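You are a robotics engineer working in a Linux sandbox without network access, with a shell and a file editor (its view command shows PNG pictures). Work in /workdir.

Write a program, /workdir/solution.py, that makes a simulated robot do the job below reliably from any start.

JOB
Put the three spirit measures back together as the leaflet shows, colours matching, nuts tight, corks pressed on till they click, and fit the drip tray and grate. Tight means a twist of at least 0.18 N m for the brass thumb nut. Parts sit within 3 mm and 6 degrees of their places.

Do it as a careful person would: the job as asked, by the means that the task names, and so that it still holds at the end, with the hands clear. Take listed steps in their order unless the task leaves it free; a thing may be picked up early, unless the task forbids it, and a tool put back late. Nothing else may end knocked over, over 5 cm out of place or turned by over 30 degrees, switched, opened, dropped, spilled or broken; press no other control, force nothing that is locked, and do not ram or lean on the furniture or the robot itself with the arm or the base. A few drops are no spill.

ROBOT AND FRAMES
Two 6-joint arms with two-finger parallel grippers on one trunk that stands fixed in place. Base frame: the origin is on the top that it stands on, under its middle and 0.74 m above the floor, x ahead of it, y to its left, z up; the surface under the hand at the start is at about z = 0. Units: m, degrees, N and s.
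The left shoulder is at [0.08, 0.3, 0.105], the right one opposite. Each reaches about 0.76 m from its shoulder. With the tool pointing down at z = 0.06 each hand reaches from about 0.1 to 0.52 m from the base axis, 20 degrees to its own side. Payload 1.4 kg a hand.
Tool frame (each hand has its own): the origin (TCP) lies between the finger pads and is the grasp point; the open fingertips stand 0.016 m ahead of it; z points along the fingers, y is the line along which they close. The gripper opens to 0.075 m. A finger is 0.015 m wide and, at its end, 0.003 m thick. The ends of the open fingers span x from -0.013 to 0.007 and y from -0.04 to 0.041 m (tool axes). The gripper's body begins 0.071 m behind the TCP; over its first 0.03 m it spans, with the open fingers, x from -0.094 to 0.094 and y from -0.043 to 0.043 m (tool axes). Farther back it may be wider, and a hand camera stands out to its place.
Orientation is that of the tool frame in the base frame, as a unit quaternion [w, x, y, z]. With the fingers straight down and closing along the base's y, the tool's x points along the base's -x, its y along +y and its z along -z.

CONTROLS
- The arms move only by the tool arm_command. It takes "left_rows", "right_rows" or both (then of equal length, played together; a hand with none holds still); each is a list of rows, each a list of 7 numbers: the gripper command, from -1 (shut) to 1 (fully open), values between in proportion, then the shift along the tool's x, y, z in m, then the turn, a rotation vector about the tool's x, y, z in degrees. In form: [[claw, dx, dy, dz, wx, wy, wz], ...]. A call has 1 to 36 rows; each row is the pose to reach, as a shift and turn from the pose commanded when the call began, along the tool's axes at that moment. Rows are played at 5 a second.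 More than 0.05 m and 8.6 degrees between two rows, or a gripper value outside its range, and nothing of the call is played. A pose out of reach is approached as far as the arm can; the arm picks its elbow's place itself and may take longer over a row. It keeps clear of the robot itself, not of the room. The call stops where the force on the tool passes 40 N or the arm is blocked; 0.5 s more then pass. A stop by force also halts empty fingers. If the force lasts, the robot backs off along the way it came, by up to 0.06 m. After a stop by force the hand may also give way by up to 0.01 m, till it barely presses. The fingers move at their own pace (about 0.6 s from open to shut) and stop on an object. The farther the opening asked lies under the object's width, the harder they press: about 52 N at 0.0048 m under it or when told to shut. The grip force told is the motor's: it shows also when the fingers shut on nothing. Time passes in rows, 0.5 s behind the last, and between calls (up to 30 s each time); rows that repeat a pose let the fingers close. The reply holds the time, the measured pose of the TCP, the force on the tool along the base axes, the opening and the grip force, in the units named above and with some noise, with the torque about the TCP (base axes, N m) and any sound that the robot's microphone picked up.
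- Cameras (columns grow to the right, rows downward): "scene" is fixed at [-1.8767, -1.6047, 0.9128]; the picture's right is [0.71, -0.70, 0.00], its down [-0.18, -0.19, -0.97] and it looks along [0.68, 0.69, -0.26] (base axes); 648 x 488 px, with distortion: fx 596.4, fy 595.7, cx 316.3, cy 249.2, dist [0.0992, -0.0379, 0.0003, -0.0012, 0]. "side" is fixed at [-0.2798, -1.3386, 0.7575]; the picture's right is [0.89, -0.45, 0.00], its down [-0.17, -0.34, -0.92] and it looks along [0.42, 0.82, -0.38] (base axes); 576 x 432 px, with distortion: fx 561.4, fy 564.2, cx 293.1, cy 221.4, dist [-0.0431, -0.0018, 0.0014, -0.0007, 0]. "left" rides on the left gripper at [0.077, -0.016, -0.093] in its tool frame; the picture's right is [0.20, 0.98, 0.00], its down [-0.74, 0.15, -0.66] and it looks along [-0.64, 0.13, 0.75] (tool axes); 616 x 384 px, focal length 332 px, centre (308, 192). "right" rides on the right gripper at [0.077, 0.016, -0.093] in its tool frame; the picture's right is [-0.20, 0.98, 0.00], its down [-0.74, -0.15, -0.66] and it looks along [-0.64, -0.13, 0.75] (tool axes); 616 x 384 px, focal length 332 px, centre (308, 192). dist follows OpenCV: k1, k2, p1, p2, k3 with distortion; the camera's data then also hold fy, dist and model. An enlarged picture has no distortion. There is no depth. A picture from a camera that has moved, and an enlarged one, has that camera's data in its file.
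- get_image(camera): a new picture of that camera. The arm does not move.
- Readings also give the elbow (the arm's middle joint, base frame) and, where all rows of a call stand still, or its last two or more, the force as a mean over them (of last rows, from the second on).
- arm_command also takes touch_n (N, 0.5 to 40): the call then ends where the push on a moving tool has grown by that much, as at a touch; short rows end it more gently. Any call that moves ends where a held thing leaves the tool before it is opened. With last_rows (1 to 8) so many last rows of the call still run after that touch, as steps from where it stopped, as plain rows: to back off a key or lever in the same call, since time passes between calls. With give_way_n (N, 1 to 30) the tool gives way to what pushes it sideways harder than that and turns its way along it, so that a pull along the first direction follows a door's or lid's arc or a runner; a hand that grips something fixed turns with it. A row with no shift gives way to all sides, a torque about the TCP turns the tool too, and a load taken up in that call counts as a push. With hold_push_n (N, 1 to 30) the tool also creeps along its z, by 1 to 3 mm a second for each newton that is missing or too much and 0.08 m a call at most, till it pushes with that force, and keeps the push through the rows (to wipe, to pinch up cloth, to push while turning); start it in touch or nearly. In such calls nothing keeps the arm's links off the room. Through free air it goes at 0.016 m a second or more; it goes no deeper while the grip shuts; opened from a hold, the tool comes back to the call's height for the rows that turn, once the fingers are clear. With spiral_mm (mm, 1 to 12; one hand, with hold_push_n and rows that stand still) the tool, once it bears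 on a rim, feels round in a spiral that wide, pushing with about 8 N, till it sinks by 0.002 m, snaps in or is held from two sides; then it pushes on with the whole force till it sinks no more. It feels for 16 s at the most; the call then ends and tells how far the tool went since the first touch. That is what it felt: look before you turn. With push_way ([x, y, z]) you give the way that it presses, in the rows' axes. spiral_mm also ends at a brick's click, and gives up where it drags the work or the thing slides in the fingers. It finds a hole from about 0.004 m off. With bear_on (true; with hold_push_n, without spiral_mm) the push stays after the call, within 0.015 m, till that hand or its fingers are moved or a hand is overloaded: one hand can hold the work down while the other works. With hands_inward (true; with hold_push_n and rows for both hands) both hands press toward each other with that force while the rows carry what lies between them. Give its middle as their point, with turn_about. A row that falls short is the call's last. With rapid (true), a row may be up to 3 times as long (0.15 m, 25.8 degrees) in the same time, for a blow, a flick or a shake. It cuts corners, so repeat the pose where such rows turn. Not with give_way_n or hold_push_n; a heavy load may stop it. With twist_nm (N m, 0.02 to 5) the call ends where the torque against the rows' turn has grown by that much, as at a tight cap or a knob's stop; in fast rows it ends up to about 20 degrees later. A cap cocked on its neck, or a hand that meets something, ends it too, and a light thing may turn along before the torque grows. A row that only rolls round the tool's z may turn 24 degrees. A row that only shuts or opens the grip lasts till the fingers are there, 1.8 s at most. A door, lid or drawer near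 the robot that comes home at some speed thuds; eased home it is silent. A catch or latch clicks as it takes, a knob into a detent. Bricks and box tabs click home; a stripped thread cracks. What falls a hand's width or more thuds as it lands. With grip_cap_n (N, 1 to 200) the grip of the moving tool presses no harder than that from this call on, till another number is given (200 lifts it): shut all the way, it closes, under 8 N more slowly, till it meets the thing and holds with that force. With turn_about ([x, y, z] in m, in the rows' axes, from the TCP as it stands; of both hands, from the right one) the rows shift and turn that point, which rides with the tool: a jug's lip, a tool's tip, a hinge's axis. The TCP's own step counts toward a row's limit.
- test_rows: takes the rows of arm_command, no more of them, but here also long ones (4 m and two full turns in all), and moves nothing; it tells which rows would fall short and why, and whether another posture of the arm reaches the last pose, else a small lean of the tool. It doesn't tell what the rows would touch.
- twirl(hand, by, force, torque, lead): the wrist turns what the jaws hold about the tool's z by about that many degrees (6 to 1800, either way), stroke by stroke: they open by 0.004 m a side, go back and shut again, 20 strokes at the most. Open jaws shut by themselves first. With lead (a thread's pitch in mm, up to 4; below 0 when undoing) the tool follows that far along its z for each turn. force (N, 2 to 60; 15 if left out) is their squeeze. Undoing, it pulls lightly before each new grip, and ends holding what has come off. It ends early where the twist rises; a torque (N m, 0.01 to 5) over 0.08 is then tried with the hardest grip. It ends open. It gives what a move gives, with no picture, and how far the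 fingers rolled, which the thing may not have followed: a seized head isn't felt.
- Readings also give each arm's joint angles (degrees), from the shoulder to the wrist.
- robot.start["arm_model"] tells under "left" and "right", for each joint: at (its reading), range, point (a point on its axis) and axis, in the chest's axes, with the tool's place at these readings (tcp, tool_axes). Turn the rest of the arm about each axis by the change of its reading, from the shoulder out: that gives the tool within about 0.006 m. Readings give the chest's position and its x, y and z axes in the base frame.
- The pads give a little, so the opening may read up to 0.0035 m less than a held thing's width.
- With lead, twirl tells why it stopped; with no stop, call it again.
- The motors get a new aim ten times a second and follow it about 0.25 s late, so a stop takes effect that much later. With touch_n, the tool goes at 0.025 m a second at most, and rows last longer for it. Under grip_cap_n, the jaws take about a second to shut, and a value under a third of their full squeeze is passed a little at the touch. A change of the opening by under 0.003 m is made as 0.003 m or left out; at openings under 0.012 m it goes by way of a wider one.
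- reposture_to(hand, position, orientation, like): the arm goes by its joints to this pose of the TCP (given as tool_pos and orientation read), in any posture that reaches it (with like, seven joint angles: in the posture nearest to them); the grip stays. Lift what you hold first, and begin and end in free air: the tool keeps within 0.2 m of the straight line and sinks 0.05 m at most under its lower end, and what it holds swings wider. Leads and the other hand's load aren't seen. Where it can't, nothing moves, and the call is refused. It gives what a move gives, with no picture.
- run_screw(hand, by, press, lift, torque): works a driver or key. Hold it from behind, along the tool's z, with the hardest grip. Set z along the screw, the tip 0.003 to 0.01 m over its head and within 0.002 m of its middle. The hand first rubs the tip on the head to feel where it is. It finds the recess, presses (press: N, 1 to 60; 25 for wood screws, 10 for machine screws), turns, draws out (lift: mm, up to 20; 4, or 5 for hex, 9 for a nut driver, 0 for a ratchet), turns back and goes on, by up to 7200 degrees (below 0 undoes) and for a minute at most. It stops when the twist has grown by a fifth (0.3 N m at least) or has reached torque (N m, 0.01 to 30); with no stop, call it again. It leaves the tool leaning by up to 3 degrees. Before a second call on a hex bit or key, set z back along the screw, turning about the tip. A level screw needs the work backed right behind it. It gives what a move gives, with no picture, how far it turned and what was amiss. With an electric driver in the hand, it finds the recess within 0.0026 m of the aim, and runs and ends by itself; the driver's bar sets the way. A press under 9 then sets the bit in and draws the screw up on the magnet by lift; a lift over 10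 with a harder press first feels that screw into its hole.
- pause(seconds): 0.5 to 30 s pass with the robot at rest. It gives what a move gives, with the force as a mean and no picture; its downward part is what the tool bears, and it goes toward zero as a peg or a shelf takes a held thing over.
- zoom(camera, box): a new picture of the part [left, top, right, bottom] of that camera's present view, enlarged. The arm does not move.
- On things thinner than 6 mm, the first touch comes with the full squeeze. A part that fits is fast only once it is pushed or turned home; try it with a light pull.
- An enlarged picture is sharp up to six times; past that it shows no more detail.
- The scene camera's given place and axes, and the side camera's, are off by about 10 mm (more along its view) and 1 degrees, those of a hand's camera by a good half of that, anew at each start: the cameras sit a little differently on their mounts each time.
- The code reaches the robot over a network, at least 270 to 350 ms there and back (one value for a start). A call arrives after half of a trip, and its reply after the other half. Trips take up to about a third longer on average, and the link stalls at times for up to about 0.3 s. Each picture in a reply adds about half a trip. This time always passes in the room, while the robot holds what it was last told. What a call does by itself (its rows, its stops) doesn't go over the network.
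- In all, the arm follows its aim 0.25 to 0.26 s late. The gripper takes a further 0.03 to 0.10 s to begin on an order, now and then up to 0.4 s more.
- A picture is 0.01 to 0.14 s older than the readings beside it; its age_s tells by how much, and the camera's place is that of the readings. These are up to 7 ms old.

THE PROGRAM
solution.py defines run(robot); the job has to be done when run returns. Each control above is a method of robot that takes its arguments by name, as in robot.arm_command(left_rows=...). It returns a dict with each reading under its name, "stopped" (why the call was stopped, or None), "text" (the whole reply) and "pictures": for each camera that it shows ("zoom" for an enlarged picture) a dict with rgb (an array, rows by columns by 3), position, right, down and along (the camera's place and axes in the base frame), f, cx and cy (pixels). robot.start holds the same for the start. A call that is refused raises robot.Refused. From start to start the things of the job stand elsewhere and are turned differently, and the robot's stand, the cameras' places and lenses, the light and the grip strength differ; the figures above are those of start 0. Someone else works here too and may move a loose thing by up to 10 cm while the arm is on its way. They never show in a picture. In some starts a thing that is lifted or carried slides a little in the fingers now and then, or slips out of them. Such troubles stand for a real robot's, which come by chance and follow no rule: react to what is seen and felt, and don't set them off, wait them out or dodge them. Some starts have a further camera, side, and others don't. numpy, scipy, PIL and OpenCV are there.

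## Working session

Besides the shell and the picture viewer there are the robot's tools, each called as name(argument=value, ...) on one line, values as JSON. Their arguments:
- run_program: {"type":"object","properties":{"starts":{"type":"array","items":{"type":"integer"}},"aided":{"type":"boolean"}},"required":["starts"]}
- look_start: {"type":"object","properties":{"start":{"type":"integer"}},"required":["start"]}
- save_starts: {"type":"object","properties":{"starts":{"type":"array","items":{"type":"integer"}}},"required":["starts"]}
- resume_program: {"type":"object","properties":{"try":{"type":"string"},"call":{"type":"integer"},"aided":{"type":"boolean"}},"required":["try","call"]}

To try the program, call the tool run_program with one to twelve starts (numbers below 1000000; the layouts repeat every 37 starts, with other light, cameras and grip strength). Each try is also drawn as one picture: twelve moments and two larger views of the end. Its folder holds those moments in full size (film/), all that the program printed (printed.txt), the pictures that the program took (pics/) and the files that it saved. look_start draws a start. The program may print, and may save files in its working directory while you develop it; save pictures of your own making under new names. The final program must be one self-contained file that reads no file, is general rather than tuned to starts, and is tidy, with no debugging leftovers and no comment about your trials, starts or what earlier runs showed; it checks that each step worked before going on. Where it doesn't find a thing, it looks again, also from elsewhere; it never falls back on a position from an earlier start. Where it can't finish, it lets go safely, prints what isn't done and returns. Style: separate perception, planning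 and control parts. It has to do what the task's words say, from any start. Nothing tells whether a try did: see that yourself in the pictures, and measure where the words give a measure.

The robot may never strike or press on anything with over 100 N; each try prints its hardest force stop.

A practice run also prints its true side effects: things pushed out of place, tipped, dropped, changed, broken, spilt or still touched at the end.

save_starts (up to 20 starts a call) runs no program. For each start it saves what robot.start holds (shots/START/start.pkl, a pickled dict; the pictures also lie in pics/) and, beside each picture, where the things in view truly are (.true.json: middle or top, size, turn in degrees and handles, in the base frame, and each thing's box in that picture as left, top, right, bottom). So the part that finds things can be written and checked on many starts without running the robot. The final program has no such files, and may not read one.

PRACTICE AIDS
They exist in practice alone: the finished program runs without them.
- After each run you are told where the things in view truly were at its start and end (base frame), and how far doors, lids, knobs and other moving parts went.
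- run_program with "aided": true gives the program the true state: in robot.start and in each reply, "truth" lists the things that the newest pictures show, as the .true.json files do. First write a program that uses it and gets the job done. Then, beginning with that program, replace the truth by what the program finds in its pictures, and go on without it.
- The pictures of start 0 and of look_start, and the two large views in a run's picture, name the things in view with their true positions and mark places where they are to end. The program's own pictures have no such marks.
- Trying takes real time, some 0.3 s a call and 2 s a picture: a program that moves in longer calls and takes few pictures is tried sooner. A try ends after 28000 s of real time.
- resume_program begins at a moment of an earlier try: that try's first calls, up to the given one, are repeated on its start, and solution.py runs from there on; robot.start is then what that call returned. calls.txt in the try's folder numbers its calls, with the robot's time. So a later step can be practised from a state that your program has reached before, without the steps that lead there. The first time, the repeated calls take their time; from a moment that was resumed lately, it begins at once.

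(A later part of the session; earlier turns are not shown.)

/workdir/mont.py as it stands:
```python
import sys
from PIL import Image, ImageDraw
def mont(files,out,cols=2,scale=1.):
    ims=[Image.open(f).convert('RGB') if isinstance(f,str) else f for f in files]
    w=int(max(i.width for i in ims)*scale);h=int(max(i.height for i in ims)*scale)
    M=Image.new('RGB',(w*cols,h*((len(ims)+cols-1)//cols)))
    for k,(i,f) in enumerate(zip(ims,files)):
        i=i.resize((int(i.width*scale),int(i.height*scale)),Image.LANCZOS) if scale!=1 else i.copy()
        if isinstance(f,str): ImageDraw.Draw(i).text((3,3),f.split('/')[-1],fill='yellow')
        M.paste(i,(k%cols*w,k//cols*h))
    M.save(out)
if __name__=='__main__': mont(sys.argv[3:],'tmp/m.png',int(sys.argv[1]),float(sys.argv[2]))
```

```bash
cd /workdir; cat src/work.py src/log.py
```

```text
# ---------------------------------------------------------------- control: the job

PARKED = (-40, -35, 5, 84, 0, 0)
SURVEY = [(yaw, -25, -3, 84, 40, 105) for yaw in (-20, 10, 40, 80, -55, -95, -135)]
REAR_SURVEY = [(yaw, -25, -3, 84, -40, -105) for yaw in (-100, -142)] + [(115, -32, 0, 84, 40, 105), (125, -40, 12, 84, -20, -80)]
HELD = np.array([0.003, 0.0007, 0.003, 0.015, 0.08, 0.03])      # how far a part may sit from where it was (tool axes)
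NEEDED = {**dict.fromkeys((RING, FLOAT, NUT, CORK), 3), **dict.fromkeys((*TUBES.values(), *HEADS.values(), TRAY, GRATE), 1)}


def span_for(kind):
    """How much an enlarged picture of such a part shows."""
    return 1.3 * max(kind.height, 2 * kind.half_size[0]) + 0.02 if kind.round else 0.2


class Worker:
    """Handles parts with whichever arm suits, while the other waits out of the way."""

    def __init__(self, robot):
        self.scene = Scene()
        self.arms = {hand: Arm(robot, hand, self.scene.calibration) for hand in HANDS}
        self.views = []

    # -- moving

    def obstacles(self, hand, without=None, bare_rod=None):
        """What is in this hand's way once the other is parked."""
        other = HANDS[hand == 'left']
        return self.scene.obstacles(other, mirrored(other, PARKED), without, bare_rod)

    def park(self, arm):
        if travel(arm.posture, mirrored(arm.hand, PARKED)) > 0.03:
            arm.go(mirrored(arm.hand, PARKED), self.obstacles(arm.hand))

    def use(self, hand):
        self.park(self.arms[HANDS[hand == 'left']])
        return self.arms[hand]

    def rise(self, arm):
        """From the start, straight up and back, before anything is known about the table."""
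        x, y, z = arm.commanded.p
        arm.play([Pose((x - 0.0008 * lean, y, max(z, 0.13 + 0.0046 * lean)), tool_axes(0, np.radians(lean)))
                  for lean in (1, 6, 11, 16, 22, 28, 34, 40)])
        arm.fix_command()
        arm.follow([arm.posture, mirrored(arm.hand, PARKED)])

    # -- looking

    def find_mount(self, arm):
        for posture in SURVEY[:3]:
            arm.follow([arm.posture, mirrored(arm.hand, posture)])
            picture = arm.picture(arm.pose @ (0, 0, 0.005), 0.065)
            picture.camera, picture.blocked[:] = nominal_mount(arm.hand), 0
            mount = fit_mount(arm.hand, [picture])
            if mount:
                self.scene.calibration.mounts[arm.hand] = mount
                return
        raise Trouble(f'the {arm.hand} camera does not make out its fingers')

    def sweep(self, arm, postures):
        """Wide pictures from the postures that can be reached."""
        pictures = []
        arm.set_opening(0)
        for posture in postures:
            obstacles, posture = self.obstacles(arm.hand), mirrored(arm.hand, posture)
            if obstacles.clearance(arm.hand, posture, arm.balls)[0] > 0.02 or self.scene.room:
                arm.go(posture, obstacles)
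                pictures.append(arm.picture())
        return pictures

    def survey(self):
        """Finds the station, where the hands truly are, the loose parts and the room."""
        scene = self.scene
        for arm in self.arms.values():
            self.rise(arm)
        for hand in HANDS:
            self.find_mount(self.use(hand))
            self.views += self.sweep(self.use(hand), SURVEY)
        views = {hand: [view for view in self.views if view.hand == hand] for hand in HANDS}
        found = {hand: find_station(views[hand]) for hand in HANDS}
        nearer, farther = sorted(HANDS, key=lambda hand: -found[hand][0])
        if found[nearer][0] < 0.45:
            raise Trouble('the station is nowhere to be seen')
        scene.calibration.place_station(found[nearer][1])
        for hand in (nearer, farther):
            for view in clearest(views[hand], scene.station @ corners_of(BEAM_LOW, BEAM_HIGH), 2):
                scene.calibration.moved(hand, 0.1)
                scene.correct([view])
                scene.locate_station([view])
        scene.correct(self.views)
        scene.take_in(self.views)
        scene.room = Room(self.views, scene.station, scene.loose)
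        for hand in HANDS[::-1]:
            self.calibrate(self.use(hand))

    def calibrate(self, arm):
        """Looks at the station from several sides, to learn how this arm strays from its readings."""
        middle = self.scene.station @ (0, 0, 0.1)
        toward = heading_of(ARM_BASE[arm.hand] - middle)
        arm.set_opening(FULL_OPENING)
        for turn, elevation in ((0.7, 45), (-0.6, 45), (0, 32)):
            obstacles = self.obstacles(arm.hand)
            posture, _ = view_posture(arm.hand, middle, arm.posture, obstacles, arm.balls, 0.3, elevation, toward + turn)
            if posture is not None:
                arm.go(posture, obstacles)
                self.scene.locate_station([arm.picture()])

    def look_at(self, point, seed=0):
        """Brings a camera over the point and updates the parts there. Returns its arm, or None."""
        options = [(*view_posture(hand, point, arm.posture, self.obstacles(hand), hand_balls(hand, FULL_OPENING), seed=seed), hand)
                   for hand, arm in self.arms.items()]
        posture, _, hand = min(options, key=lambda option: option[1] + 4 * np.linalg.norm(point - ARM_BASE[option[2]]))
        if posture is None:
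            return None
        arm = self.use(hand)
        arm.go(posture, self.obstacles(hand), FULL_OPENING)
        self.views.append(arm.picture())
        self.scene.take_in(self.views[-1:])
        return arm

    def inspect(self, part, seed=0):
        """A close look at a spotted part. Returns what is there, or None."""
        scene = self.scene
        arm = self.look_at(part.middle, seed)
        there = [other for other in scene.loose if overlap(part, other) and other.kind in relatives(part.kind)]
        scene.loose = [other for other in scene.loose if other not in there]
        if arm and there:
            span = 0.16 if part.kind in TUBES.values() else span_for(part.kind) + 0.01
            seen = identify(scene.without_station(arm.picture(there[0].middle, span)), there[0])
            note('inspect', part.kind.name, '->', seen.kind.name, seen.middle, seen.pose.R[:, 2], round(seen.trust, 2))
            if seen.trust > 0.5:
                seen.sure = True
                scene.loose = [other for other in scene.loose if not overlap(seen, other)] + [seen]
                return seen
        return None

    def search(self):
        """Looks farther and farther afield, yielding after each look."""
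        scene = self.scene
        for y in (0.06, -0.06):
            yield self.look_at(scene.station @ (0.085, y, 0))
        for postures in (REAR_SURVEY, SURVEY):
            for hand in HANDS:
                views = self.sweep(self.use(hand), postures)
                self.views += views
                scene.take_in(views)
                scene.room = Room(self.views, scene.station, scene.loose)
                yield

    def find(self, kind):
        """A loose part of this kind, freshly seen from near."""
        search = self.search()
        while True:
            spotted = [part for part in self.scene.loose if part.kind is kind]
            spotted = spotted or [part for part in self.scene.loose if part.kind in relatives(kind) and not part.sure]
            if spotted:
                part = self.inspect(max(spotted, key=lambda part: part.trust - 0.5 * np.linalg.norm(part.middle - self.scene.station.p)))
                if part and part.kind is kind:
                    return part
            elif next(search, False) is False:
                raise Trouble(f'no {kind.name} is to be found')

    def see_held(self, arm, picture=None):
        """Measures how the part sits in the fingers."""
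        kind, tool = arm.held.kind, arm.pose
        guess = tool @ arm.held.pose
        picture = picture or arm.picture(guess @ kind.middle, span_for(kind))
        axes = np.kron(np.eye(2), tool.R)
        fit = fit_shape([picture], kind.shape, guess, axes @ np.diag(HELD ** 2) @ axes.T, tool @ (-0.003, 0, 0.009), 0.006)
        x = (tool.inv() @ fit.pose).offset_from(arm.held.pose, np.array((-0.003, 0, 0.009)))
        note('held', kind.name, x[:3] * 1000, np.degrees(x[3:]), round(fit.support, 2), fit.count, 'gap', arm.gap)
        if likeness(picture, kind, fit) < 0.35:
            raise Trouble(f'the {kind.name} does not show in the fingers')
        arm.held = Part(kind, tool.inv() @ fit.pose)

    def sight(self, arm, point):
        """Measures the station, and the held part beside it, near the given point."""
        kind = arm.held.kind
        close = arm.picture((point + arm.pose @ arm.held.middle) / 2, span_for(kind) + 0.02)
        self.see_held(arm, close)
        pictures = [close] if close.f < 1.3 * arm.lens['f'] else [arm.picture(), close]
        for picture in pictures:
            picture.block(arm.pose @ arm.held.pose @ kind.hull, 0.0005)
        if not self.scene.locate_station(pictures, point):
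            raise Trouble('the station does not show beside the hand')

    # -- handling

    def take(self, part, move):
        arm, kind = self.use(move.hand), part.kind
        arm.go(arm.posture_for(backed(part.pose @ move.grasp, STAND_OFF)), self.obstacles(arm.hand), kind.width + FINGER_ROOM)
        seen = fit_part(arm.picture(part.middle, span_for(kind) + 0.01), kind, part.pose, 0.018)
        note('take', kind.name, arm.hand, (seen.middle - part.middle) * 1000, round(seen.trust, 2))
        if seen.trust < 0.45:
            raise Trouble(f'the {kind.name} is no longer there')
        part.pose = seen.at_rest().pose
        tool = part.pose @ move.grasp
        arm.slide(backed(tool, 0.03))
        arm.settle(backed(tool, 0.03), 0.002)
        arm.slide(tool)
        arm.settle(tool)
        arm.set_opening(0, grip_cap_n=kind.squeeze)
        note('gripped', arm.gap, arm.reply[arm.hand + '_grip_force'], arm.pose.offset_from(tool, tool.p)[:3] * 1000)
        self.scene.loose.remove(part)
        arm.held = Part(kind, arm.pose.inv() @ part.pose)
        arm.slide(arm.pose.raised(LIFT), 0.1)
        self.see_held(arm)

    def tool_for(self, arm, goal):
        """The tool's pose that brings the held part to the goal, with the least turn its symmetries allow."""
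        now, kind = arm.pose @ arm.held.pose, arm.held.kind
        if kind.round:
            R = turn_between(now.R[:, 2], goal.R[:, 2]) @ now.R
        else:
            R = max((goal @ kind.symmetries).R, key=lambda R: np.trace(R.T @ now.R))
        return Pose(goal.p, R) @ arm.held.pose.inv()

    def let_go(self, arm, room=0.012):
        arm.set_opening(arm.held.kind.width + room, grip_cap_n=200)
        arm.held = None
        arm.slide(backed(arm.pose, 0.045), 0.1)

    def set_down(self, arm, pose):
        kind, grasp = arm.held.kind, Pose.stack([arm.held.pose.inv()])
        obstacles = self.obstacles(arm.hand)
        tools = tools_for(kind, pose, grasp)[:, 0]
        cost = strain(arm.hand, [tools, backed(tools, 0.045), tools.raised(LIFT)], obstacles, kind.width + 0.012)
        tool = tools[cost.argmin()]
        arm.go(arm.posture_for(tool.raised(LIFT)), obstacles)
        arm.slide(tool.raised(0.008))
        arm.lower(tool.raised(-0.01))
        self.scene.loose.append(Part(kind, arm.pose @ arm.held.pose).at_rest())
        note('set down', (arm.pose.p - tool.p) * 1000)
        self.let_go(arm)

    def fetch(self, kind, colour):
        """Returns the arm that holds such a part in a way that lets it be fitted."""
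        for _ in range(4):
            part = self.find(kind)
            move = plan_move(self.scene, part, colour, self.obstacles)
            if move is None:
                raise Trouble(f'neither hand can get at the {kind.name}')
            note('move', kind.name, move.hand, 'cost', round(move.cost, 2), 'lean', np.degrees(np.arctan2(-move.grasp.R[2, 0], -move.grasp.R[2, 2])).round(), move.relay and move.relay.p)
            self.take(part, move)
            if move.relay is None:
                return self.arms[move.hand]
            self.set_down(self.arms[move.hand], move.relay)
        raise Trouble(f'the {kind.name} cannot be brought into a useful grip')

    def bring(self, arm, colour):
        """Carries the held part to where its way in begins, and measures it against the station."""
        kind, scene = arm.held.kind, self.scene
        grasp, start = Pose.stack([arm.held.pose.inv()]), way_in(arm.hand, kind, colour, scene.station)[0]
        cost = fitting_strain(arm.hand, kind, colour, grasp, scene.station, self.obstacles(arm.hand, bare_rod=colour))[:, 0]
        if not np.isfinite(cost.min()):
            raise Trouble(f'the {kind.name} sits too badly in the fingers')
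        note('bring', round(cost.min(), 1))
        arm.go(arm.posture_for(tools_for(kind, start, grasp)[cost.argmin(), 0]), self.obstacles(arm.hand))
        if kind not in TUBES.values():
            self.sight(arm, scene.station @ ((0, ROD_Y[colour], ROD_TOP[colour]) if kind.round else goal_of(kind).p))

    def aim(self, arm, colour, height):
        """The tool's pose with the held part that high over its place."""
        return self.tool_for(arm, self.scene.station @ goal_of(arm.held.kind, colour).raised(height))

    def hover(self, arm, colour, height, tolerance=0.0007):
        tool = self.aim(arm, colour, height)
        arm.slide(tool)
        note('hover', round(height, 3), arm.pose.offset_from(tool, tool.p)[:3] * 1000, arm.reply[arm.hand + '_contact_force'])
        arm.settle(tool, tolerance)

    def lowest_hold(self, arm, colour):
        """How far over its place the held part is when the hand can follow it no farther down the rod."""
        kind = arm.held.kind
        heights = np.arange(0, ROD_TOP[colour] - goal_of(kind, colour).p[2], 0.002)
        tools = Pose.stack([self.aim(arm, colour, height) for height in heights])
        gaps = self.obstacles(arm.hand, bare_rod=colour).clearance(
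            arm.hand, inverse(arm.hand, tools.p, tools.R), hand_balls(arm.hand, kind.width + 0.012))
        return heights[np.flatnonzero(np.r_[True, gaps[:-5] < 0.008])[-1]]

    def thread_on(self, arm, colour):
        """Lowers the held part over its rod, as far as it or the hand can go."""
        kind, goal = arm.held.kind, goal_of(arm.held.kind, colour)
        top = ROD_TOP[colour] - goal.p[2]
        if kind is RING:
            self.hover(arm, colour, top - 0.05, 0.003)
        else:
            self.hover(arm, colour, top + 0.004, 0.003 if kind in TUBES.values() else 0.0007)
        if kind is FLOAT:
            self.hover(arm, colour, max(0.003, self.lowest_hold(arm, colour)))
            return
        if kind is RING or kind in TUBES.values():
            for height in (0.008,) if kind is RING else (FLOAT.height + 0.008, 0.005):
                self.hover(arm, colour, SEAT_TOP - goal.p[2] + height, 0.0015)
                self.sight(arm, self.scene.station @ (0, ROD_Y[colour], SEAT_TOP))
            self.hover(arm, colour, SEAT_TOP - goal.p[2] + 0.003)
        else:
            self.hover(arm, colour, SPIGOT + 0.004)
        tool = self.aim(arm, colour, 0)
        arm.lower(tool.raised(0.001 if kind is RING else -0.004))
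        note('end', arm.pose.offset_from(tool, tool.p)[:3] * 1000, arm.reply[arm.hand + '_contact_force'])

    def check(self, arm, kind, colour):
        """Where the part now sits, as an offset from its place, and how well it showed."""
        scene = self.scene
        picture = arm.picture(scene.station @ goal_of(kind, colour) @ kind.middle, span_for(kind) + 0.04)
        clear = copy.copy(picture)
        clear.blocked = picture.blocked.copy()
        clear.block(scene.station @ goal_of(kind, colour) @ kind.hull, 0.002)
        scene.locate_station([clear], scene.station @ goal_of(kind, colour).p)
        scene.correct([picture])
        goal = scene.station @ goal_of(kind, colour)
        seen = fit_part(picture, kind, goal, 0.015, [0.002, 0.002, 0.01, 0.1, 0.1, 0.05])
        offset = seen.pose.offset_from(goal, goal.p)
        note('check', kind.name, colour, scene.station.R.T @ offset[:3] * 1000, np.degrees(offset[3:]), round(seen.trust, 2))
        return offset, seen.trust

    def fit(self, kind, colour):
        arm = self.fetch(kind, colour)
        self.bring(arm, colour)
        self.thread_on(arm, colour)
        self.let_go(arm)
        self.check(arm, kind, colour)
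        self.scene.fitted.append((kind, colour))


# ---- development only
import pickle
np.set_printoptions(precision=4,suppress=True,linewidth=170)
class Logged:
    def __init__(s,r): s.r=r; s.start=r.start; s.Refused=r.Refused; s.log=[]; s.tag=None; s.truth=r.start.get('truth'); s.base=0; s.room=0
    def save(s): pickle.dump(dict(start={k:v for k,v in s.start.items() if k!='pictures'},log=s.log,base=s.base),open('log.pkl','wb'))
    def __getattr__(s,name):
        def call(**k):
            try: o=getattr(s.r,name)(**k)
            except s.Refused as e:
                print('REFUSED',name,e); s.log.append(dict(name=name,args=k,tag=s.tag,refused=str(e))); s.save(); raise
            s.log.append(dict(name=name,args=k,tag=s.tag,out={a:b for a,b in o.items() if a!='pictures'},pics={a:{c:d for c,d in b.items() if c!='rgb'} for a,b in o.get('pictures',{}).items()}))
            if o.get('pictures'): s.truth=o.get('truth')
            ex=[l for l in o['text'].split('\n') if not l.startswith(('left_','right_','chest','time','taken','stops so far')) and 'allow a turn' not in l and l.strip()]
            if ex and not o.get('pictures'): print('   #%d'%(len(s.log)+s.base),' | '.join(ex)[:330])
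            if len(s.log)%20==0: s.save()
            return o
        return call
ROBOT=[None]
def note(*a):
    r=ROBOT[0]
    print('%4d'%(len(r.log)+r.base if r else 0),*[np.round(x,1 if np.abs(x).max()>1.01 else 3) if isinstance(x,np.ndarray) else x for x in a])
class _P(pickle.Pickler):
    def persistent_id(s,o):
        if isinstance(o,Kind): return ('kind',o.name)
        if isinstance(o,Logged): return ('robot',0)
        if isinstance(o,type) and globals().get(o.__name__) is o and o.__name__!='Rotation': return ('class',o.__name__)
        if isinstance(o,Picture): return ('pic',0)
        if isinstance(o,Room): return ('room',0) if s.skip else None
class _U(pickle.Unpickler):
    def persistent_load(s,k):
        if k[0]=='kind': return [x for x in NEEDED if x.name==k[1]][0]
        if k[0]=='room': return _U(open(s.folder+'/room.pkl','rb')).load()
        return ROBOT[0] if k[0]=='robot' else globals()[k[1]] if k[0]=='class' else None
def keep(worker,name):
    r=ROBOT[0];n=len(r.log)+r.base;print('== state',name,'call',n)
    if getattr(r,'room',0) is not worker.scene.room:
        r.room=worker.scene.room;p=_P(open('room.pkl','wb'));p.skip=False;p.dump(r.room)
    p=_P(open(f'state_{n}.pkl','wb'));p.skip=True;p.dump(worker)
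def restore(folder,n):
    u=_U(open(f'/workdir/runs/{folder}/state_{n}.pkl','rb'));u.folder='/workdir/runs/'+folder;w=u.load();w.views=[];r=ROBOT[0];r.base=n
    for h,a in w.arms.items():
        if not hasattr(a,'lens'):
            import json;a.lens=dict(json.load(open(f'{u.folder}/pics/000_{h}.json')),rgb=np.zeros((384,616,3),np.uint8))
    return w
_framed=Arm.framed
def _f(a,data):
    p=_framed(a,data);r=ROBOT[0];c=a.calibration
    r.log[-1]['view']=dict(hand=a.hand,cam=(p.camera.p,p.camera.R),mount=(c.mounts[a.hand].p,c.mounts[a.hand].R),state=c.state.copy(),cov=c.covariance.copy(),tint=a.table_tint,held=a.held and (a.held.kind.name,a.held.pose.p,a.held.pose.R),blocked=cv2.imencode('.png',p.blocked)[1],reading=a.reading,gap=a.gap)
    return p
Arm.framed=_f
_run=run
def run(robot):
    r=ROBOT[0]=Logged(robot)
    try: _run(r)
    finally: r.save()
```

```bash
cd /workdir; cat src/e6.py src/e7.py src/e8.py; cat devlib.py fake.py
```

```text
def strokes_for(w, colour):
    S = w.scene; goal = S.station @ goal_of(NUT, colour); best = []
    for hand in HANDS:
        obstacles = w.obstacles(hand, bare_rod=colour)
        turns = heading_of(S.station.R.T @ (goal.p - ARM_BASE[hand])) + np.radians(np.arange(110, -111, -2.5))
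        for lean in np.radians([35, 40, 45, 50]):
            grasps = Pose(np.zeros((len(turns), 3)), about(2, turns)) @ grasp_at((0, 0, 0), 0, lean, 0)
            cost = strain(hand, [(goal @ grasps).raised(h) for h in (0.003, 0.012)], obstacles, NUT.width + 0.01)
            runs, count = ndimage.label(cost < 2)
            for k in range(count): best.append(((runs == k + 1).sum(), hand, grasps[runs == k + 1], lean))
    n, hand, grasps, lean = max(best, key=lambda b: b[0] - 5 * b[3] + 4 * (b[1] == 'right')); note('strokes', hand, n * 2.5, np.degrees(lean))
    return hand, grasps[np.linspace(0, n - 1, int(np.ceil((n - 1) / 3)) + 1).round().astype(int)]


def nut_gap(w, arm, c, h):
    S = w.scene; goal = S.station @ goal_of(NUT, c)
    p = arm.picture(goal.raised(h).p, 0.06); clear = copy.copy(p); clear.blocked = p.blocked.copy(); clear.block(goal.raised(h) @ NUT.hull, .002)
    S.locate_station([clear], goal.p); S.correct([p]); goal = S.station @ goal_of(NUT, c)
    f = fit_shape([p], NUT.shape, goal.raised(h), [.002, .002, .004, .02, .02, .02], reach=.006)
    g = S.station @ goal_of(HEADS[c], c); p.block(f.pose @ NUT.hull)
    k = fit_shape([p], HEADS[c].shape, g, [.002, .002, .004, .02, .02, .02], reach=.006)
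    h = (f.pose.p - goal.p - k.pose.p + g.p)[2]
    note('   gap %.2f' % (h * 1000), (f.pose.p - goal.p) * 1000, round(f.support, 2), [(t['centre'], t['yaw'], t['tilt']) for t in ROBOT[0].truth if 'nut' in t['name'] and t['centre'][2] > .1])
    return h


def screw(w, c, extra):
    S = w.scene
    arm = w.fetch(NUT, c); w.bring(arm, c)
    top = ROD_TOP[c] - goal_of(NUT, c).p[2]
    w.hover(arm, c, top + .004); arm.slide(w.aim(arm, c, .014)); arm.lower(w.aim(arm, c, .006)); w.let_go(arm)
    S.fitted.append((NUT, c))
    hand, grasps = strokes_for(w, c); arm = w.use(hand); h = .009
    tools = lambda: [(S.station @ goal_of(NUT, c) @ grasps[i]).raised(max(h - .001, .004)) for i in range(len(grasps.p))]
    mid = len(grasps.p) // 2
    arm.go(arm.posture_for(backed(tools()[mid], .04)), w.obstacles(hand), NUT.width + .012)
    h = nut_gap(w, arm, c, h); arm.slide(tools()[mid]); done = 0
    for k in range(45):
        back = [t.raised(.0015) for t in tools()[::-1]][0 if k else -mid:]
        arm.trace(back + back[-1:])
        if k % 4 == 0 or h < .001: h = nut_gap(w, arm, c, h)
        arm.settle(tools()[0], .002, 2)
        arm.set_opening(0, grip_cap_n=200 if extra and h < .0005 else 40)
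        arm.trace(tools()[1:] + tools()[-1:]); r = arm.reply
        if h < .002: note('turned', arm.pose.offset_from(tools()[-1], arm.pose.p) * np.repeat((1000, 57.3), 3), r[hand + '_contact_force'], 'Tz', r[hand + '_wrist_torque'][2], arm.gap, r[hand + '_grip_force'])
        arm.set_opening(NUT.width + .012); done += h < .0002; h = max(0, h - .00044)
        if done > 1 + extra: break
    arm.trace([t.raised(.0015) for t in tools()[::-1]][:mid + 1]); arm.slide(backed(arm.pose, .04))


def run(robot):
    w = restore('014_start0', 469); S = w.scene
    others = [p for p in S.loose if p.kind is NUT and p.middle[1] < .45 and np.linalg.norm(p.middle[:2] - (.15, -.385)) > .03]
    S.loose = [p for p in S.loose if p.kind not in TUBES.values() and p.middle[1] < .45]
    for p in S.loose:
        if p.kind is NUT and p not in others: p.trust = 5
    screw(w, 'red', 4); keep(w, 'nut red')
    S.loose = [p for p in S.loose if p.kind not in TUBES.values()]
    c = 'red'; arm = w.fetch(CORK, c); w.bring(arm, c); top = ROD_TOP[c] - goal_of(CORK, c).p[2]
    w.hover(arm, c, top + .004); keep(w, 'cork over pin')
    for h in np.arange(top - .004, -.004, -.003):
        t = w.aim(arm, c, h); arm.lower(t); note('cork', round(h * 1000), arm.pose.offset_from(t, t.p) * np.repeat((1000, 57.3), 3), arm.reply[arm.hand + '_contact_force'])
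    arm.picture(S.station @ goal_of(CORK, c).p, .07)
    w.let_go(arm); w.check(arm, CORK, c); keep(w, 'cork on pin')


def strokes_for(w, colour):
    S = w.scene; goal = S.station @ goal_of(NUT, colour); best = []
    for hand in HANDS:
        obstacles = w.obstacles(hand, bare_rod=colour)
        turns = heading_of(S.station.R.T @ (goal.p - ARM_BASE[hand])) + np.radians(np.arange(110, -111, -2.5))
        for lean in np.radians([35, 40, 45, 50]):
            grasps = Pose(np.zeros((len(turns), 3)), about(2, turns)) @ grasp_at((0, 0, 0), 0, lean, 0)
            cost = strain(hand, [(goal @ grasps).raised(h) for h in (0.003, 0.012)], obstacles, NUT.width + 0.01)
            runs, count = ndimage.label(cost < 2)
            for k in range(count): best.append(((runs == k + 1).sum(), hand, grasps[runs == k + 1], lean))
    n, hand, grasps, lean = max(best, key=lambda b: b[0] - 5 * b[3] + 4 * (b[1] == 'right')); note('strokes', hand, n * 2.5, np.degrees(lean))
    return hand, grasps[np.linspace(0, n - 1, int(np.ceil((n - 1) / 3)) + 1).round().astype(int)]


def nut_gap(w, arm, c, h):
    S = w.scene; goal = S.station @ goal_of(NUT, c)
    p = arm.picture(goal.raised(h).p, 0.06); clear = copy.copy(p); clear.blocked = p.blocked.copy(); clear.block(goal.raised(h) @ NUT.hull, .002)
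    S.locate_station([clear], goal.p); S.correct([p]); goal = S.station @ goal_of(NUT, c)
    f = fit_shape([p], NUT.shape, goal.raised(h), [.002, .002, .004, .02, .02, .02], reach=.006)
    g = S.station @ goal_of(HEADS[c], c); p.block(f.pose @ NUT.hull)
    k = fit_shape([p], HEADS[c].shape, g, [.002, .002, .004, .02, .02, .02], reach=.006)
    h = (f.pose.p - goal.p - k.pose.p + g.p)[2]
    note('   gap %.2f' % (h * 1000), (f.pose.p - goal.p) * 1000, round(f.support, 2), [(t['centre'], t['yaw'], t['tilt']) for t in ROBOT[0].truth if 'nut' in t['name'] and t['centre'][2] > .1])
    return h



def run(robot):
    w = restore('016_start0', 593); S = w.scene; c = 'green'; arm = w.arms['right']
    if (NUT, c) not in S.fitted: S.fitted.append((NUT, c))
    now = arm.pose; arm.slide(now.raised(.002))
    hand, grasps = strokes_for(w, c); assert hand == 'right'
    n = len(grasps.p); goal = lambda: S.station @ goal_of(NUT, c)
    k = int(np.argmax([np.trace((goal() @ grasps[i]).R.T @ now.R) for i in range(n)]))
    for i in np.linspace(k, n // 2, 4).round().astype(int)[1:]: arm.slide((goal() @ grasps[int(i)]).raised(.006))
    nut_gap(w, arm, c, 0)
    for deeper, floor in ((0, .004), (.002, .004), (.004, .004), (.006, .004), (.008, .004), (.004, .002), (.004, .006), (-.002, .004)):
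        def tool(i):
            t = (goal() @ grasps[i]).raised(floor); return t.shifted(deeper * unit(t.R[:, 2] * (1, 1, 0)))
        arm.slide(tool(n // 2 - 2)); arm.settle(tool(n // 2 - 2))
        arm.set_opening(0, grip_cap_n=200); out = [(arm.gap, arm.reply['right_wrist_torque'][2])]
        for i in (-1, 0, 1, 2):
            arm.trace([tool(n // 2 + i)] * 2); out.append((arm.gap, arm.reply['right_wrist_torque'][2]))
        p = arm.picture(goal().p, .06); f = fit_shape([p], NUT.shape, goal(), [.004, .004, .004, .02, .02, .02], reach=.006)
        note('sweep', deeper, floor, out, arm.pose.offset_from(tool(n // 2 + 2), arm.pose.p)[:3] * 1000, (f.pose.p - goal().p) * 1000)
        arm.set_opening(NUT.width + .012)
    arm.slide(backed(arm.pose, .04)); keep(w, 'nut tight')
    S.loose = [p for p in S.loose if p.kind not in TUBES.values()]
    arm = w.fetch(CORK, c); w.bring(arm, c); top = ROD_TOP[c] - goal_of(CORK, c).p[2]
    w.hover(arm, c, top + .004); keep(w, 'cork over pin')
    for h in np.arange(top - .004, -.022, -.003):
        t = w.aim(arm, c, h); f = arm.reply[arm.hand + '_contact_force']
        if f[2] > 28: break
        if h > .012: arm.lower(t)
        else: arm.play([arm.commanded.raised(-.003)])
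        note('cork', round(h * 1000), arm.pose.offset_from(t, t.p) * np.repeat((1000, 57.3), 3), arm.reply[arm.hand + '_contact_force'], arm.gap)
    arm.picture(S.station @ goal_of(CORK, c).p, .07)
    arm.play([arm.read_pose()])
    w.let_go(arm); w.check(arm, CORK, c); keep(w, 'cork on pin')


STIFFNESS = np.array([80, 80, 80, 10, 10, 10.0])


def yielding(hand, q, force):
    """How far each joint has to be commanded ahead for the fingertips to press down with that force."""
    down = -force * UP
    return jacobian(hand, q).T @ np.r_[down, np.cross(forward(hand, q).R @ FINGER_TIP[0], down)] / STIFFNESS


def press_pose(w, c, top):
    S = w.scene; goal = S.station @ goal_of(CORK, c); best = []
    for hand in HANDS:
        obstacles = w.obstacles(hand, bare_rod=c)
        heading, lean = np.meshgrid(heading_of(goal.p - ARM_BASE[hand]) + np.radians(np.arange(-60, 61, 10)), np.radians(np.arange(10, 61, 2.5)))
        tools = Pose(goal.p + 0 * lean.reshape(-1, 1), tool_axes(heading.ravel(), lean.ravel())) @ Pose(-FINGER_TIP[0])
        cost = strain(hand, [tools.raised(top + .015), tools.raised(CORK.height)], obstacles, .004)
        for i in np.flatnonzero(cost < 5):
            q = inverse(hand, tools[i].raised(CORK.height + .005).p, tools.R[i]); y = yielding(hand, q, 25)
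            best.append((cost[i] + np.abs(np.degrees(y)).max() / 10 + max(0, -joint_room(q + y)) / 2, hand, tools[i], np.degrees(lean.ravel()[i]), np.degrees(q), np.degrees(y)))
    best = min(best, key=lambda b: b[0]); note('press', best[0], best[1], *best[3:])
    return best[1], goal.inv() @ best[2]


def gallery(w):
    S = w.scene
    for hand in HANDS[::-1]:
        arm = w.use(hand); arm.set_opening(FULL_OPENING); middle = S.station @ (0, 0, .13); toward = heading_of(ARM_BASE[hand] - middle)
        for turn, el in ((.6, 25), (-.5, 40)):
            q, _ = view_posture(hand, middle, arm.posture, w.obstacles(hand), arm.balls, .24, el, toward + turn)
            if q is None: continue
            arm.go(q, w.obstacles(hand)); ROBOT[0].tag = 'gallery%s%d' % (hand, el); S.locate_station([arm.picture()])
            for c in COLOURS:
                for z in (ROD_TOP[c] - .025, .085): arm.picture(S.station @ (0, ROD_Y[c], z), .075)
            ROBOT[0].tag = None


def run(robot):
    w = restore('021_start0', 703); S = w.scene; c = 'green'; arm = w.arms['right']; top = ROD_TOP[c] - goal_of(CORK, c).p[2]
    arm.held.pose = arm.held.pose.shifted(.005 * unit(arm.held.pose.p - S.calibration.mounts['right'].p))
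    w.sight(arm, S.station @ (0, 0, ROD_TOP[c])); w.hover(arm, c, top + .002, .0005)
    w.sight(arm, S.station @ (0, 0, ROD_TOP[c])); w.hover(arm, c, top + .002, .0005)
    for h in np.arange(top - .001, -.004, -.003):
        t = w.aim(arm, c, h); arm.lower(t); miss = arm.pose.offset_from(t, t.p)
        note('cork', round(h * 1000), miss * np.repeat((1000, 57.3), 3), arm.reply[arm.hand + '_contact_force'], arm.gap)
        if miss[2] > .008: break
    arm.picture(S.station @ (0, 0, ROD_TOP[c]), .06)
    h = (arm.pose @ arm.held.pose).p[2] - goal_of(CORK, c).p[2]
    if h > top - .002: keep(w, 'missed'); return
    arm.slide(w.aim(arm, c, h)); w.let_go(arm)
    offset, _ = w.check(arm, CORK, c); keep(w, 'cork on pin')
    S.fitted.append((CORK, c)); height = h + CORK.height
    hand, tool = press_pose(w, c, height); at = lambda h: (S.station @ goal_of(CORK, c) @ tool).raised(h)
    arm.slide(backed(arm.pose, .02)); arm = w.use(hand); obstacles = w.obstacles(hand); obstacles.add_post(*at(0).p[:2], .012, ROD_TOP[c] + .03)
    arm.go(arm.posture_for(at(height + .015)), obstacles, .004)
    S.fitted.pop(); S.locate_station([arm.picture()], S.station @ (0, 0, ROD_TOP[c])); S.fitted.append((CORK, c))
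    arm.slide(at(height + .004)); arm.settle(at(height + .004)); arm.picture(S.station @ (0, 0, ROD_TOP[c]), .07); keep(w, 'over cork')
    arm.lower(at(height - .003))
    for force in np.arange(3, 34, 2.):
        h = arm.pose.p[2] - at(0).p[2]; q = arm.posture_for(at(h - .001))
        arm.follow([q, q + yielding(hand, q, force)], .5); h = arm.pose.p[2] - at(0).p[2]
        note('push', force, 'gap %.1f' % ((h - CORK.height) * 1000), arm.pose.offset_from(at(h), at(h).p) * np.repeat((1000, 57.3), 3), arm.reply[hand + '_contact_force'])
        if 'click' in arm.reply['text']: print(arm.reply['text'][-300:], [k for k in arm.reply if 'left' not in k and 'right' not in k]); break
    arm.picture(S.station @ (0, 0, ROD_TOP[c]), .07)
    arm.follow([q, arm.posture_for(at(h))], .5); arm.slide(at(h + .03)); w.check(arm, CORK, c); keep(w, 'cork pressed')
    gallery(w); keep(w, 'gallery')
import json,pickle,glob,sys,os
import numpy as np
from PIL import Image
from mont import mont
np.set_printoptions(precision=4,suppress=True,linewidth=170)
def loadpic(path):
    path=path[:-4] if path.endswith('.png') else path
    d=json.load(open(path+'.json')); d['rgb']=np.array(Image.open(path+'.png').convert('RGB')); return d
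def ortho(M):
    U,_,V=np.linalg.svd(M); return U@V
def overlay(pic,items,k=1):
    import cv2
    im=np.clip((pic.rgb/255.)**.7*255,0,255).astype(np.uint8); im=cv2.resize(im,None,fx=k,fy=k,interpolation=cv2.INTER_CUBIC)
    im[cv2.resize(pic.blocked,im.shape[1::-1],interpolation=cv2.INTER_NEAREST)>0,2]+=25
    for n,(shape,pose) in enumerate(items):
        idx,pts,px,nr=pic.view_of(shape,pose)
        for u,v in (px+.5)*k-.5: im[max(0,int(round(v))):int(round(v))+1+(k>1),max(0,int(round(u))):int(round(u))+1+(k>1)]=[(255,0,255),(0,255,255),(255,255,0)][n%3]
    return Image.fromarray(im)
def loadlog(run):
    L=pickle.load(open(run+'/log.pkl','rb'))
    for e in L:
        for k,p in e['pics'].items(): p['file']=f"{run}/c{e['n']:04d}.png"
    return L
def picdata(e):
    p=dict(list(e['pics'].values())[0]); p['rgb']=np.array(Image.open(p['file']).convert('RGB')); return p
def load2(run):
    "log written by src/log.py; entries get n (1-based) and their picture's file"
    D=pickle.load(open(run+'/log.pkl','rb'));F=sorted((f for f in glob.glob(run+'/pics/*.png') if not os.path.basename(f).startswith('000_')),key=lambda f:int(os.path.basename(f).split('_')[0]))
    last=D['start'];F=F[len(F)-sum(len(e.get('pics',{})) for e in D['log']):] if not D.get('partial') else F;base=D.get('base',0)
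    for n,e in enumerate(D['log']):
        e['n']=n+1+base
        for k,p in e.get('pics',{}).items(): p['file']=F.pop(0)
        if 'left_tool_pos' in e.get('out',{}): last=e['out']
        e['last']=last
    return [None]*base+D['log']
def gam(a,g=.7): return Image.fromarray(((np.asarray(a)/255.)**g*255).astype(np.uint8))
def show(run,ns,cols=3,scale=1,g=.7):
    from PIL import ImageDraw
    L=load2(run);ims=[]
    for n in ns:
        im=gam(picdata(L[n-1])['rgb'],g);ImageDraw.Draw(im).text((3,3),f"{n} {L[n-1]['tag']}",fill='yellow');ims.append(im)
    mont(ims,'/workdir/tmp/m.png',cols,scale)
def libs(names='head geom coll track things calib find scene plan arm work'):
    ns={'note':lambda *a:None}
    for f in names.split(): exec(compile(open(f'/workdir/src/{f}.py').read(),f'/workdir/src/{f}.py','exec'),ns)
    return ns
"kinematic stand-in for the robot, to catch slips before a real run"
import pickle,sys,os,json,numpy as np
ns={};exec(compile(open('/workdir/solution.py').read(),'/workdir/solution.py','exec'),ns)
class Fake:
    class Refused(Exception): pass
    def __init__(s,start):
        s.start=pickle.load(open(f'/workdir/shots/{start}/start.pkl','rb'))
        s.start['truth']=json.load(open(f'/workdir/shots/{start}/pics/000_side.true.json'))['things']
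        s.o={k:v for k,v in s.start.items() if k!='pictures'};s.o['text']='';s.t=0;s.pics=0
        s.T={h:ns['Pose'](s.o[h+'_tool_pos'],ns['Rotation'].from_quat(s.o[h+'_orientation'],scalar_first=True).as_matrix()) for h in('left','right')}
    def put(s,h,T):
        s.T[h]=T;s.o[h+'_tool_pos']=T.p;s.o[h+'_orientation']=ns['Rotation'].from_matrix(T.R).as_quat(scalar_first=True)
        q=np.degrees(ns['inverse'](h,T.p,T.R));k=ns['side_of'](h);s.o[h+'_joint angles']=[k*q[0],q[1],0,q[2]+90,q[3],90-k*q[4],k*q[5]]
    def arm_command(s,**k):
        for h in('left','right'):
            if h+'_rows' in k:
                r=np.array(k[h+'_rows']);assert np.isfinite(r).all() and len(r)<=36
                P=[ns['Pose']()]+[ns['Pose'](x[1:4],ns['turn_by'](np.radians(x[4:]))) for x in r]
                for a,b in zip(P,P[1:]):
                    x=b.offset_from(a,a.p);assert np.linalg.norm(x[:3])<.05 and np.degrees(np.linalg.norm(x[3:]))<8.6,x
                s.put(h,s.T[h]@P[-1]);n=len(r);s.o[h+'_finger_gap']=(r[-1,0]+1)*.0375
        s.t+=n*.2+.8;return dict(s.o,pictures={})
    def reposture_to(s,**k): return dict(s.o,pictures={})
    def pause(s,**k): return dict(s.o,pictures={})
    def get_image(s,camera): s.pics+=1;return dict(text='',pictures={camera:s.start['pictures'][camera]})
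    def zoom(s,camera,box): s.pics+=1;return dict(text='',pictures={'zoom':s.start['pictures'][camera]})
os.chdir('/workdir/tmp');f=Fake(sys.argv[1])
if len(sys.argv)>2: ns['Calibration'].learn=lambda *a:None
ns['run'](f);print(f.t,f.pics)
```

View /workdir/start0/pics/000_side.png

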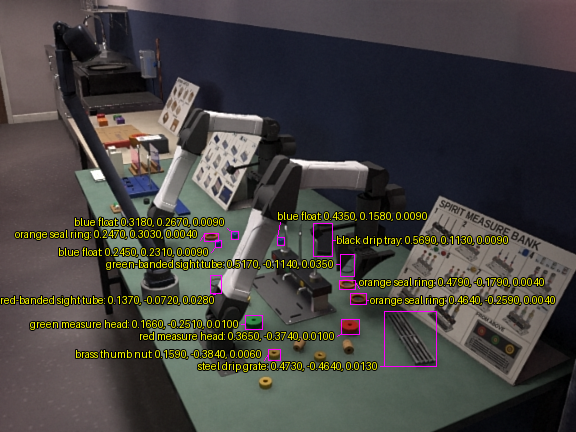

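```bash
cd /workdir; ls runs; cat tmp/sc.py tmp/a.py tmp/rp.py tmp/top.py; ls runs/022_start0 | head -20; grep -n "stops\|hardest" -r runs/022_start0/printed.txt | head; python3 - <<'E'
import json
d=json.load(open('shots/0/pics/000_side.true.json'))
for t in d['things']: print({k:v for k,v in t.items() if k!='box'})
print([k for k in d])
E
```

```text
002_start1
003_start0
004_start0
005_start0
006_start0
006_start5
007_start16
007_start3
007_start7
007_start8
008_start0
008_start37
009_start0
009_start37
009_start74
010_start0
011_start0
011_start38
011_start39
011_start40
011_start41
011_start42
011_start44
011_start46
012_start0
013_start0
014_start0
015_start0
016_start0
017_start0
018_start0
019_start0
020_start0
021_start0
022_start0
import sys;sys.path.insert(0,'/workdir');sys.path.insert(0,'/workdir/tmp')
from devlib import *
globals().update(libs(os.environ.get('LIBS','head geom coll track things calib find scene plan arm work')))
KN={k.name:k for k in NEEDED}
def scenes():
    for run,d in pickle.load(open('/workdir/tmp/scenes.pkl','rb')).items():
        S=Scene();S.calibration.state[:3]=d['station'];S.loose=[Part(KN[n],Pose(p,R),t) for n,p,R,t in d['loose'] if t>.23]
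        R=S.room=Room.__new__(Room);R.field=d['field'];R.height=d['height'];R.ground=Ground.__new__(Ground);R.ground.__dict__.update(d['ground']);R.ground.frame=Pose(*d['frame'])
        W=Worker.__new__(Worker);W.scene=S
        yield run[-7:],S,W
from sc import *
import time
only=sys.argv[1:]
for run,S,W in scenes():
    out=[];t0=time.time()
    for kind,c in [(k,c) for k in (RING,FLOAT,TUBES,HEADS,NUT,CORK) for c in COLOURS]+[(TRAY,None),(GRATE,None)]:
        kind=kind[c] if isinstance(kind,dict) else kind
        ps=sorted([p for p in S.loose if p.kind is kind],key=lambda p:np.linalg.norm(p.middle-S.station.p))
        if ps:
            if not only or kind.name.split()[-1] in only:
                m=plan_move(S,ps[0],c,W.obstacles)
                out.append(kind.name.split()[-1]+(':NONE%s'%ps[0].middle[:2].round(2) if m is None else ':%s%.1f/%d%s'%(m.hand[0],m.cost,round(np.degrees(lean_of(m.grasp))),'R' if m.relay else '')))
            S.loose.remove(ps[0])
        S.fitted.append((kind,c))
    print(run,S.calibration.state[:3].round(2),'%.0fs'%(time.time()-t0),' '.join(out))
"replay helpers: pic(run,n) -> Picture with camera; scene_at(run,n)"
from sc import *
import functools
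@functools.lru_cache(None)
def LOG(run): return load2('/workdir/runs/'+run)
def pic(run,n):
    e=LOG(run)[n-1];v=e['view'];p=Picture(picdata(e),Pose(*v['cam']));p.hand=v['hand'];p.reading=v['reading'];p.tint=tint_of(p.rgb)-v['tint'];p.blocked=cv2.imdecode(v['blocked'],0);p.gap=v['gap']
    p.tool=p.camera@Pose(*v['mount']).inv();p.held=v['held'] and Part(KN[v['held'][0]],Pose(*v['held'][1:]))
    S=p.scene=Scene();S.calibration.state=v['state'].copy();S.calibration.covariance=v['cov'].copy();S.calibration.mounts[p.hand]=Pose(*v['mount'])
    return p
class U(pickle.Unpickler):
    def persistent_load(s,k):
        if k[0]=='kind': return KN[k[1]]
        if k[0]=='room': u=U(open(s.folder+'/room.pkl','rb'));return u.load()
        return globals()[k[1]] if k[0]=='class' else None
def state(run,n):
    u=U(open(f'/workdir/runs/{run}/state_{n}.pkl','rb'));u.folder='/workdir/runs/'+run;return u.load()
from sc import *
def topview(S,k=500):
    from PIL import ImageDraw
    x,y=np.mgrid[.85:-.25:-1/k,.85:-.85:-1/k];P=np.stack([x,y,0*x],-1);c=S.room.ground.cells(P);h=S.room.height[c]
    im=np.stack([np.clip(255-h*600,60,255)]*3,-1).astype(np.uint8);im[S.room.ground.bare[c]&(h<.01)]=(200,235,200);im=Image.fromarray(im);d=ImageDraw.Draw(im)
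    px=lambda p:[((.85-q[1])*k,(.85-q[0])*k) for q in np.atleast_2d(p)]
    d.polygon(px(S.station@corners_of(PLATE_LOW,PLATE_HIGH)[[0,2,6,4]]),outline='blue')
    for p in S.loose:
        h=cv2.convexHull(np.float32(px(p.pose@p.kind.hull)))[:,0];d.polygon([tuple(v) for v in h],outline='red');d.text(px(p.middle)[0],p.kind.name[:1]+p.kind.name.split()[-1][:4],fill='black')
    for b in (*ARM_BASE.values(),np.zeros(3)): u,v=px(b)[0];d.ellipse([u-22,v-22,u+22,v+22],outline='black')
    return im
if __name__=='__main__':
    mont([topview(S) for r,S,W in scenes() if r[-2:] in sys.argv[1:]],'/workdir/tmp/m.png',2,1)
calls.txt
film
film.png
log.pkl
pics
printed.txt
room.pkl
solution.py
state_729.pkl
state_739.pkl
state_760.pkl
state_795.pkl
{'name': 'orange seal ring', 'centre': [0.464, -0.259, 0.004], 'size': [0.044, 0.044, 0.008], 'yaw': 13.0, 'tilt': 0, 'foot_top_z': [0.0, 0.008]}
{'name': 'blue float', 'centre': [0.318, 0.267, 0.009], 'size': [0.021, 0.021, 0.017], 'yaw': 101.0, 'tilt': 0, 'foot_top_z': [0.0, 0.017]}
{'name': 'red-banded sight tube', 'centre': [0.137, -0.072, 0.028], 'size': [0.039, 0.039, 0.055], 'yaw': 174.0, 'tilt': 0, 'foot_top_z': [0.0, 0.055]}
{'name': 'red measure head', 'centre': [0.365, -0.374, 0.01], 'size': [0.043, 0.043, 0.02], 'yaw': -139.0, 'tilt': 0, 'foot_top_z': [0.0, 0.02]}
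{'name': 'orange seal ring', 'centre': [0.479, -0.179, 0.004], 'size': [0.044, 0.044, 0.008], 'yaw': 2.0, 'tilt': 0, 'foot_top_z': [0.0, 0.008]}
{'name': 'blue float', 'centre': [0.245, 0.231, 0.009], 'size': [0.021, 0.021, 0.017], 'yaw': 172.0, 'tilt': 0, 'foot_top_z': [0.0, 0.017]}
{'name': 'green-banded sight tube', 'centre': [0.517, -0.114, 0.035], 'size': [0.039, 0.039, 0.069], 'yaw': 93.0, 'tilt': 0, 'foot_top_z': [0.0, 0.069]}
{'name': 'green measure head', 'centre': [0.166, -0.251, 0.01], 'size': [0.043, 0.043, 0.02], 'yaw': -82.0, 'tilt': 0, 'foot_top_z': [0.0, 0.02]}
{'name': 'orange seal ring', 'centre': [0.247, 0.303, 0.004], 'size': [0.044, 0.044, 0.008], 'yaw': 6.0, 'tilt': 0, 'foot_top_z': [0.0, 0.008]}
{'name': 'blue float', 'centre': [0.435, 0.158, 0.009], 'size': [0.021, 0.021, 0.017], 'yaw': 101.0, 'tilt': 0, 'foot_top_z': [0.0, 0.017]}
{'name': 'yellow-banded sight tube', 'centre': [0.312, 0.049, 0.045], 'size': [0.039, 0.039, 0.089], 'yaw': 178.0, 'tilt': 0, 'foot_top_z': [0.0, 0.089]}
{'name': 'yellow measure head', 'centre': [0.18, -0.139, 0.01], 'size': [0.043, 0.043, 0.02], 'yaw': -108.0, 'tilt': 0, 'foot_top_z': [0.0, 0.02]}
{'name': 'black drip tray', 'centre': [0.569, 0.113, 0.009], 'size': [0.22, 0.055, 0.017], 'yaw': 59.0, 'tilt': 0, 'foot_top_z': [0.0, 0.017]}
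{'name': 'steel drip grate', 'centre': [0.473, -0.464, 0.013], 'size': [0.211, 0.046, 0.026], 'yaw': -106.0, 'tilt': 0, 'foot_top_z': [0.0, 0.026]}
{'name': 'brass thumb nut', 'centre': [0.159, -0.384, 0.006], 'size': [0.027, 0.027, 0.012], 'yaw': -69.0, 'tilt': 0, 'foot_top_z': [0.0, 0.012]}
{'name': 'bottle cork', 'centre': [0.365, 0.036, 0.012], 'size': [0.023, 0.023, 0.03], 'yaw': 90.0, 'tilt': 90, 'foot_top_z': [0.0, 0.023]}
['time_s', 'things']
```

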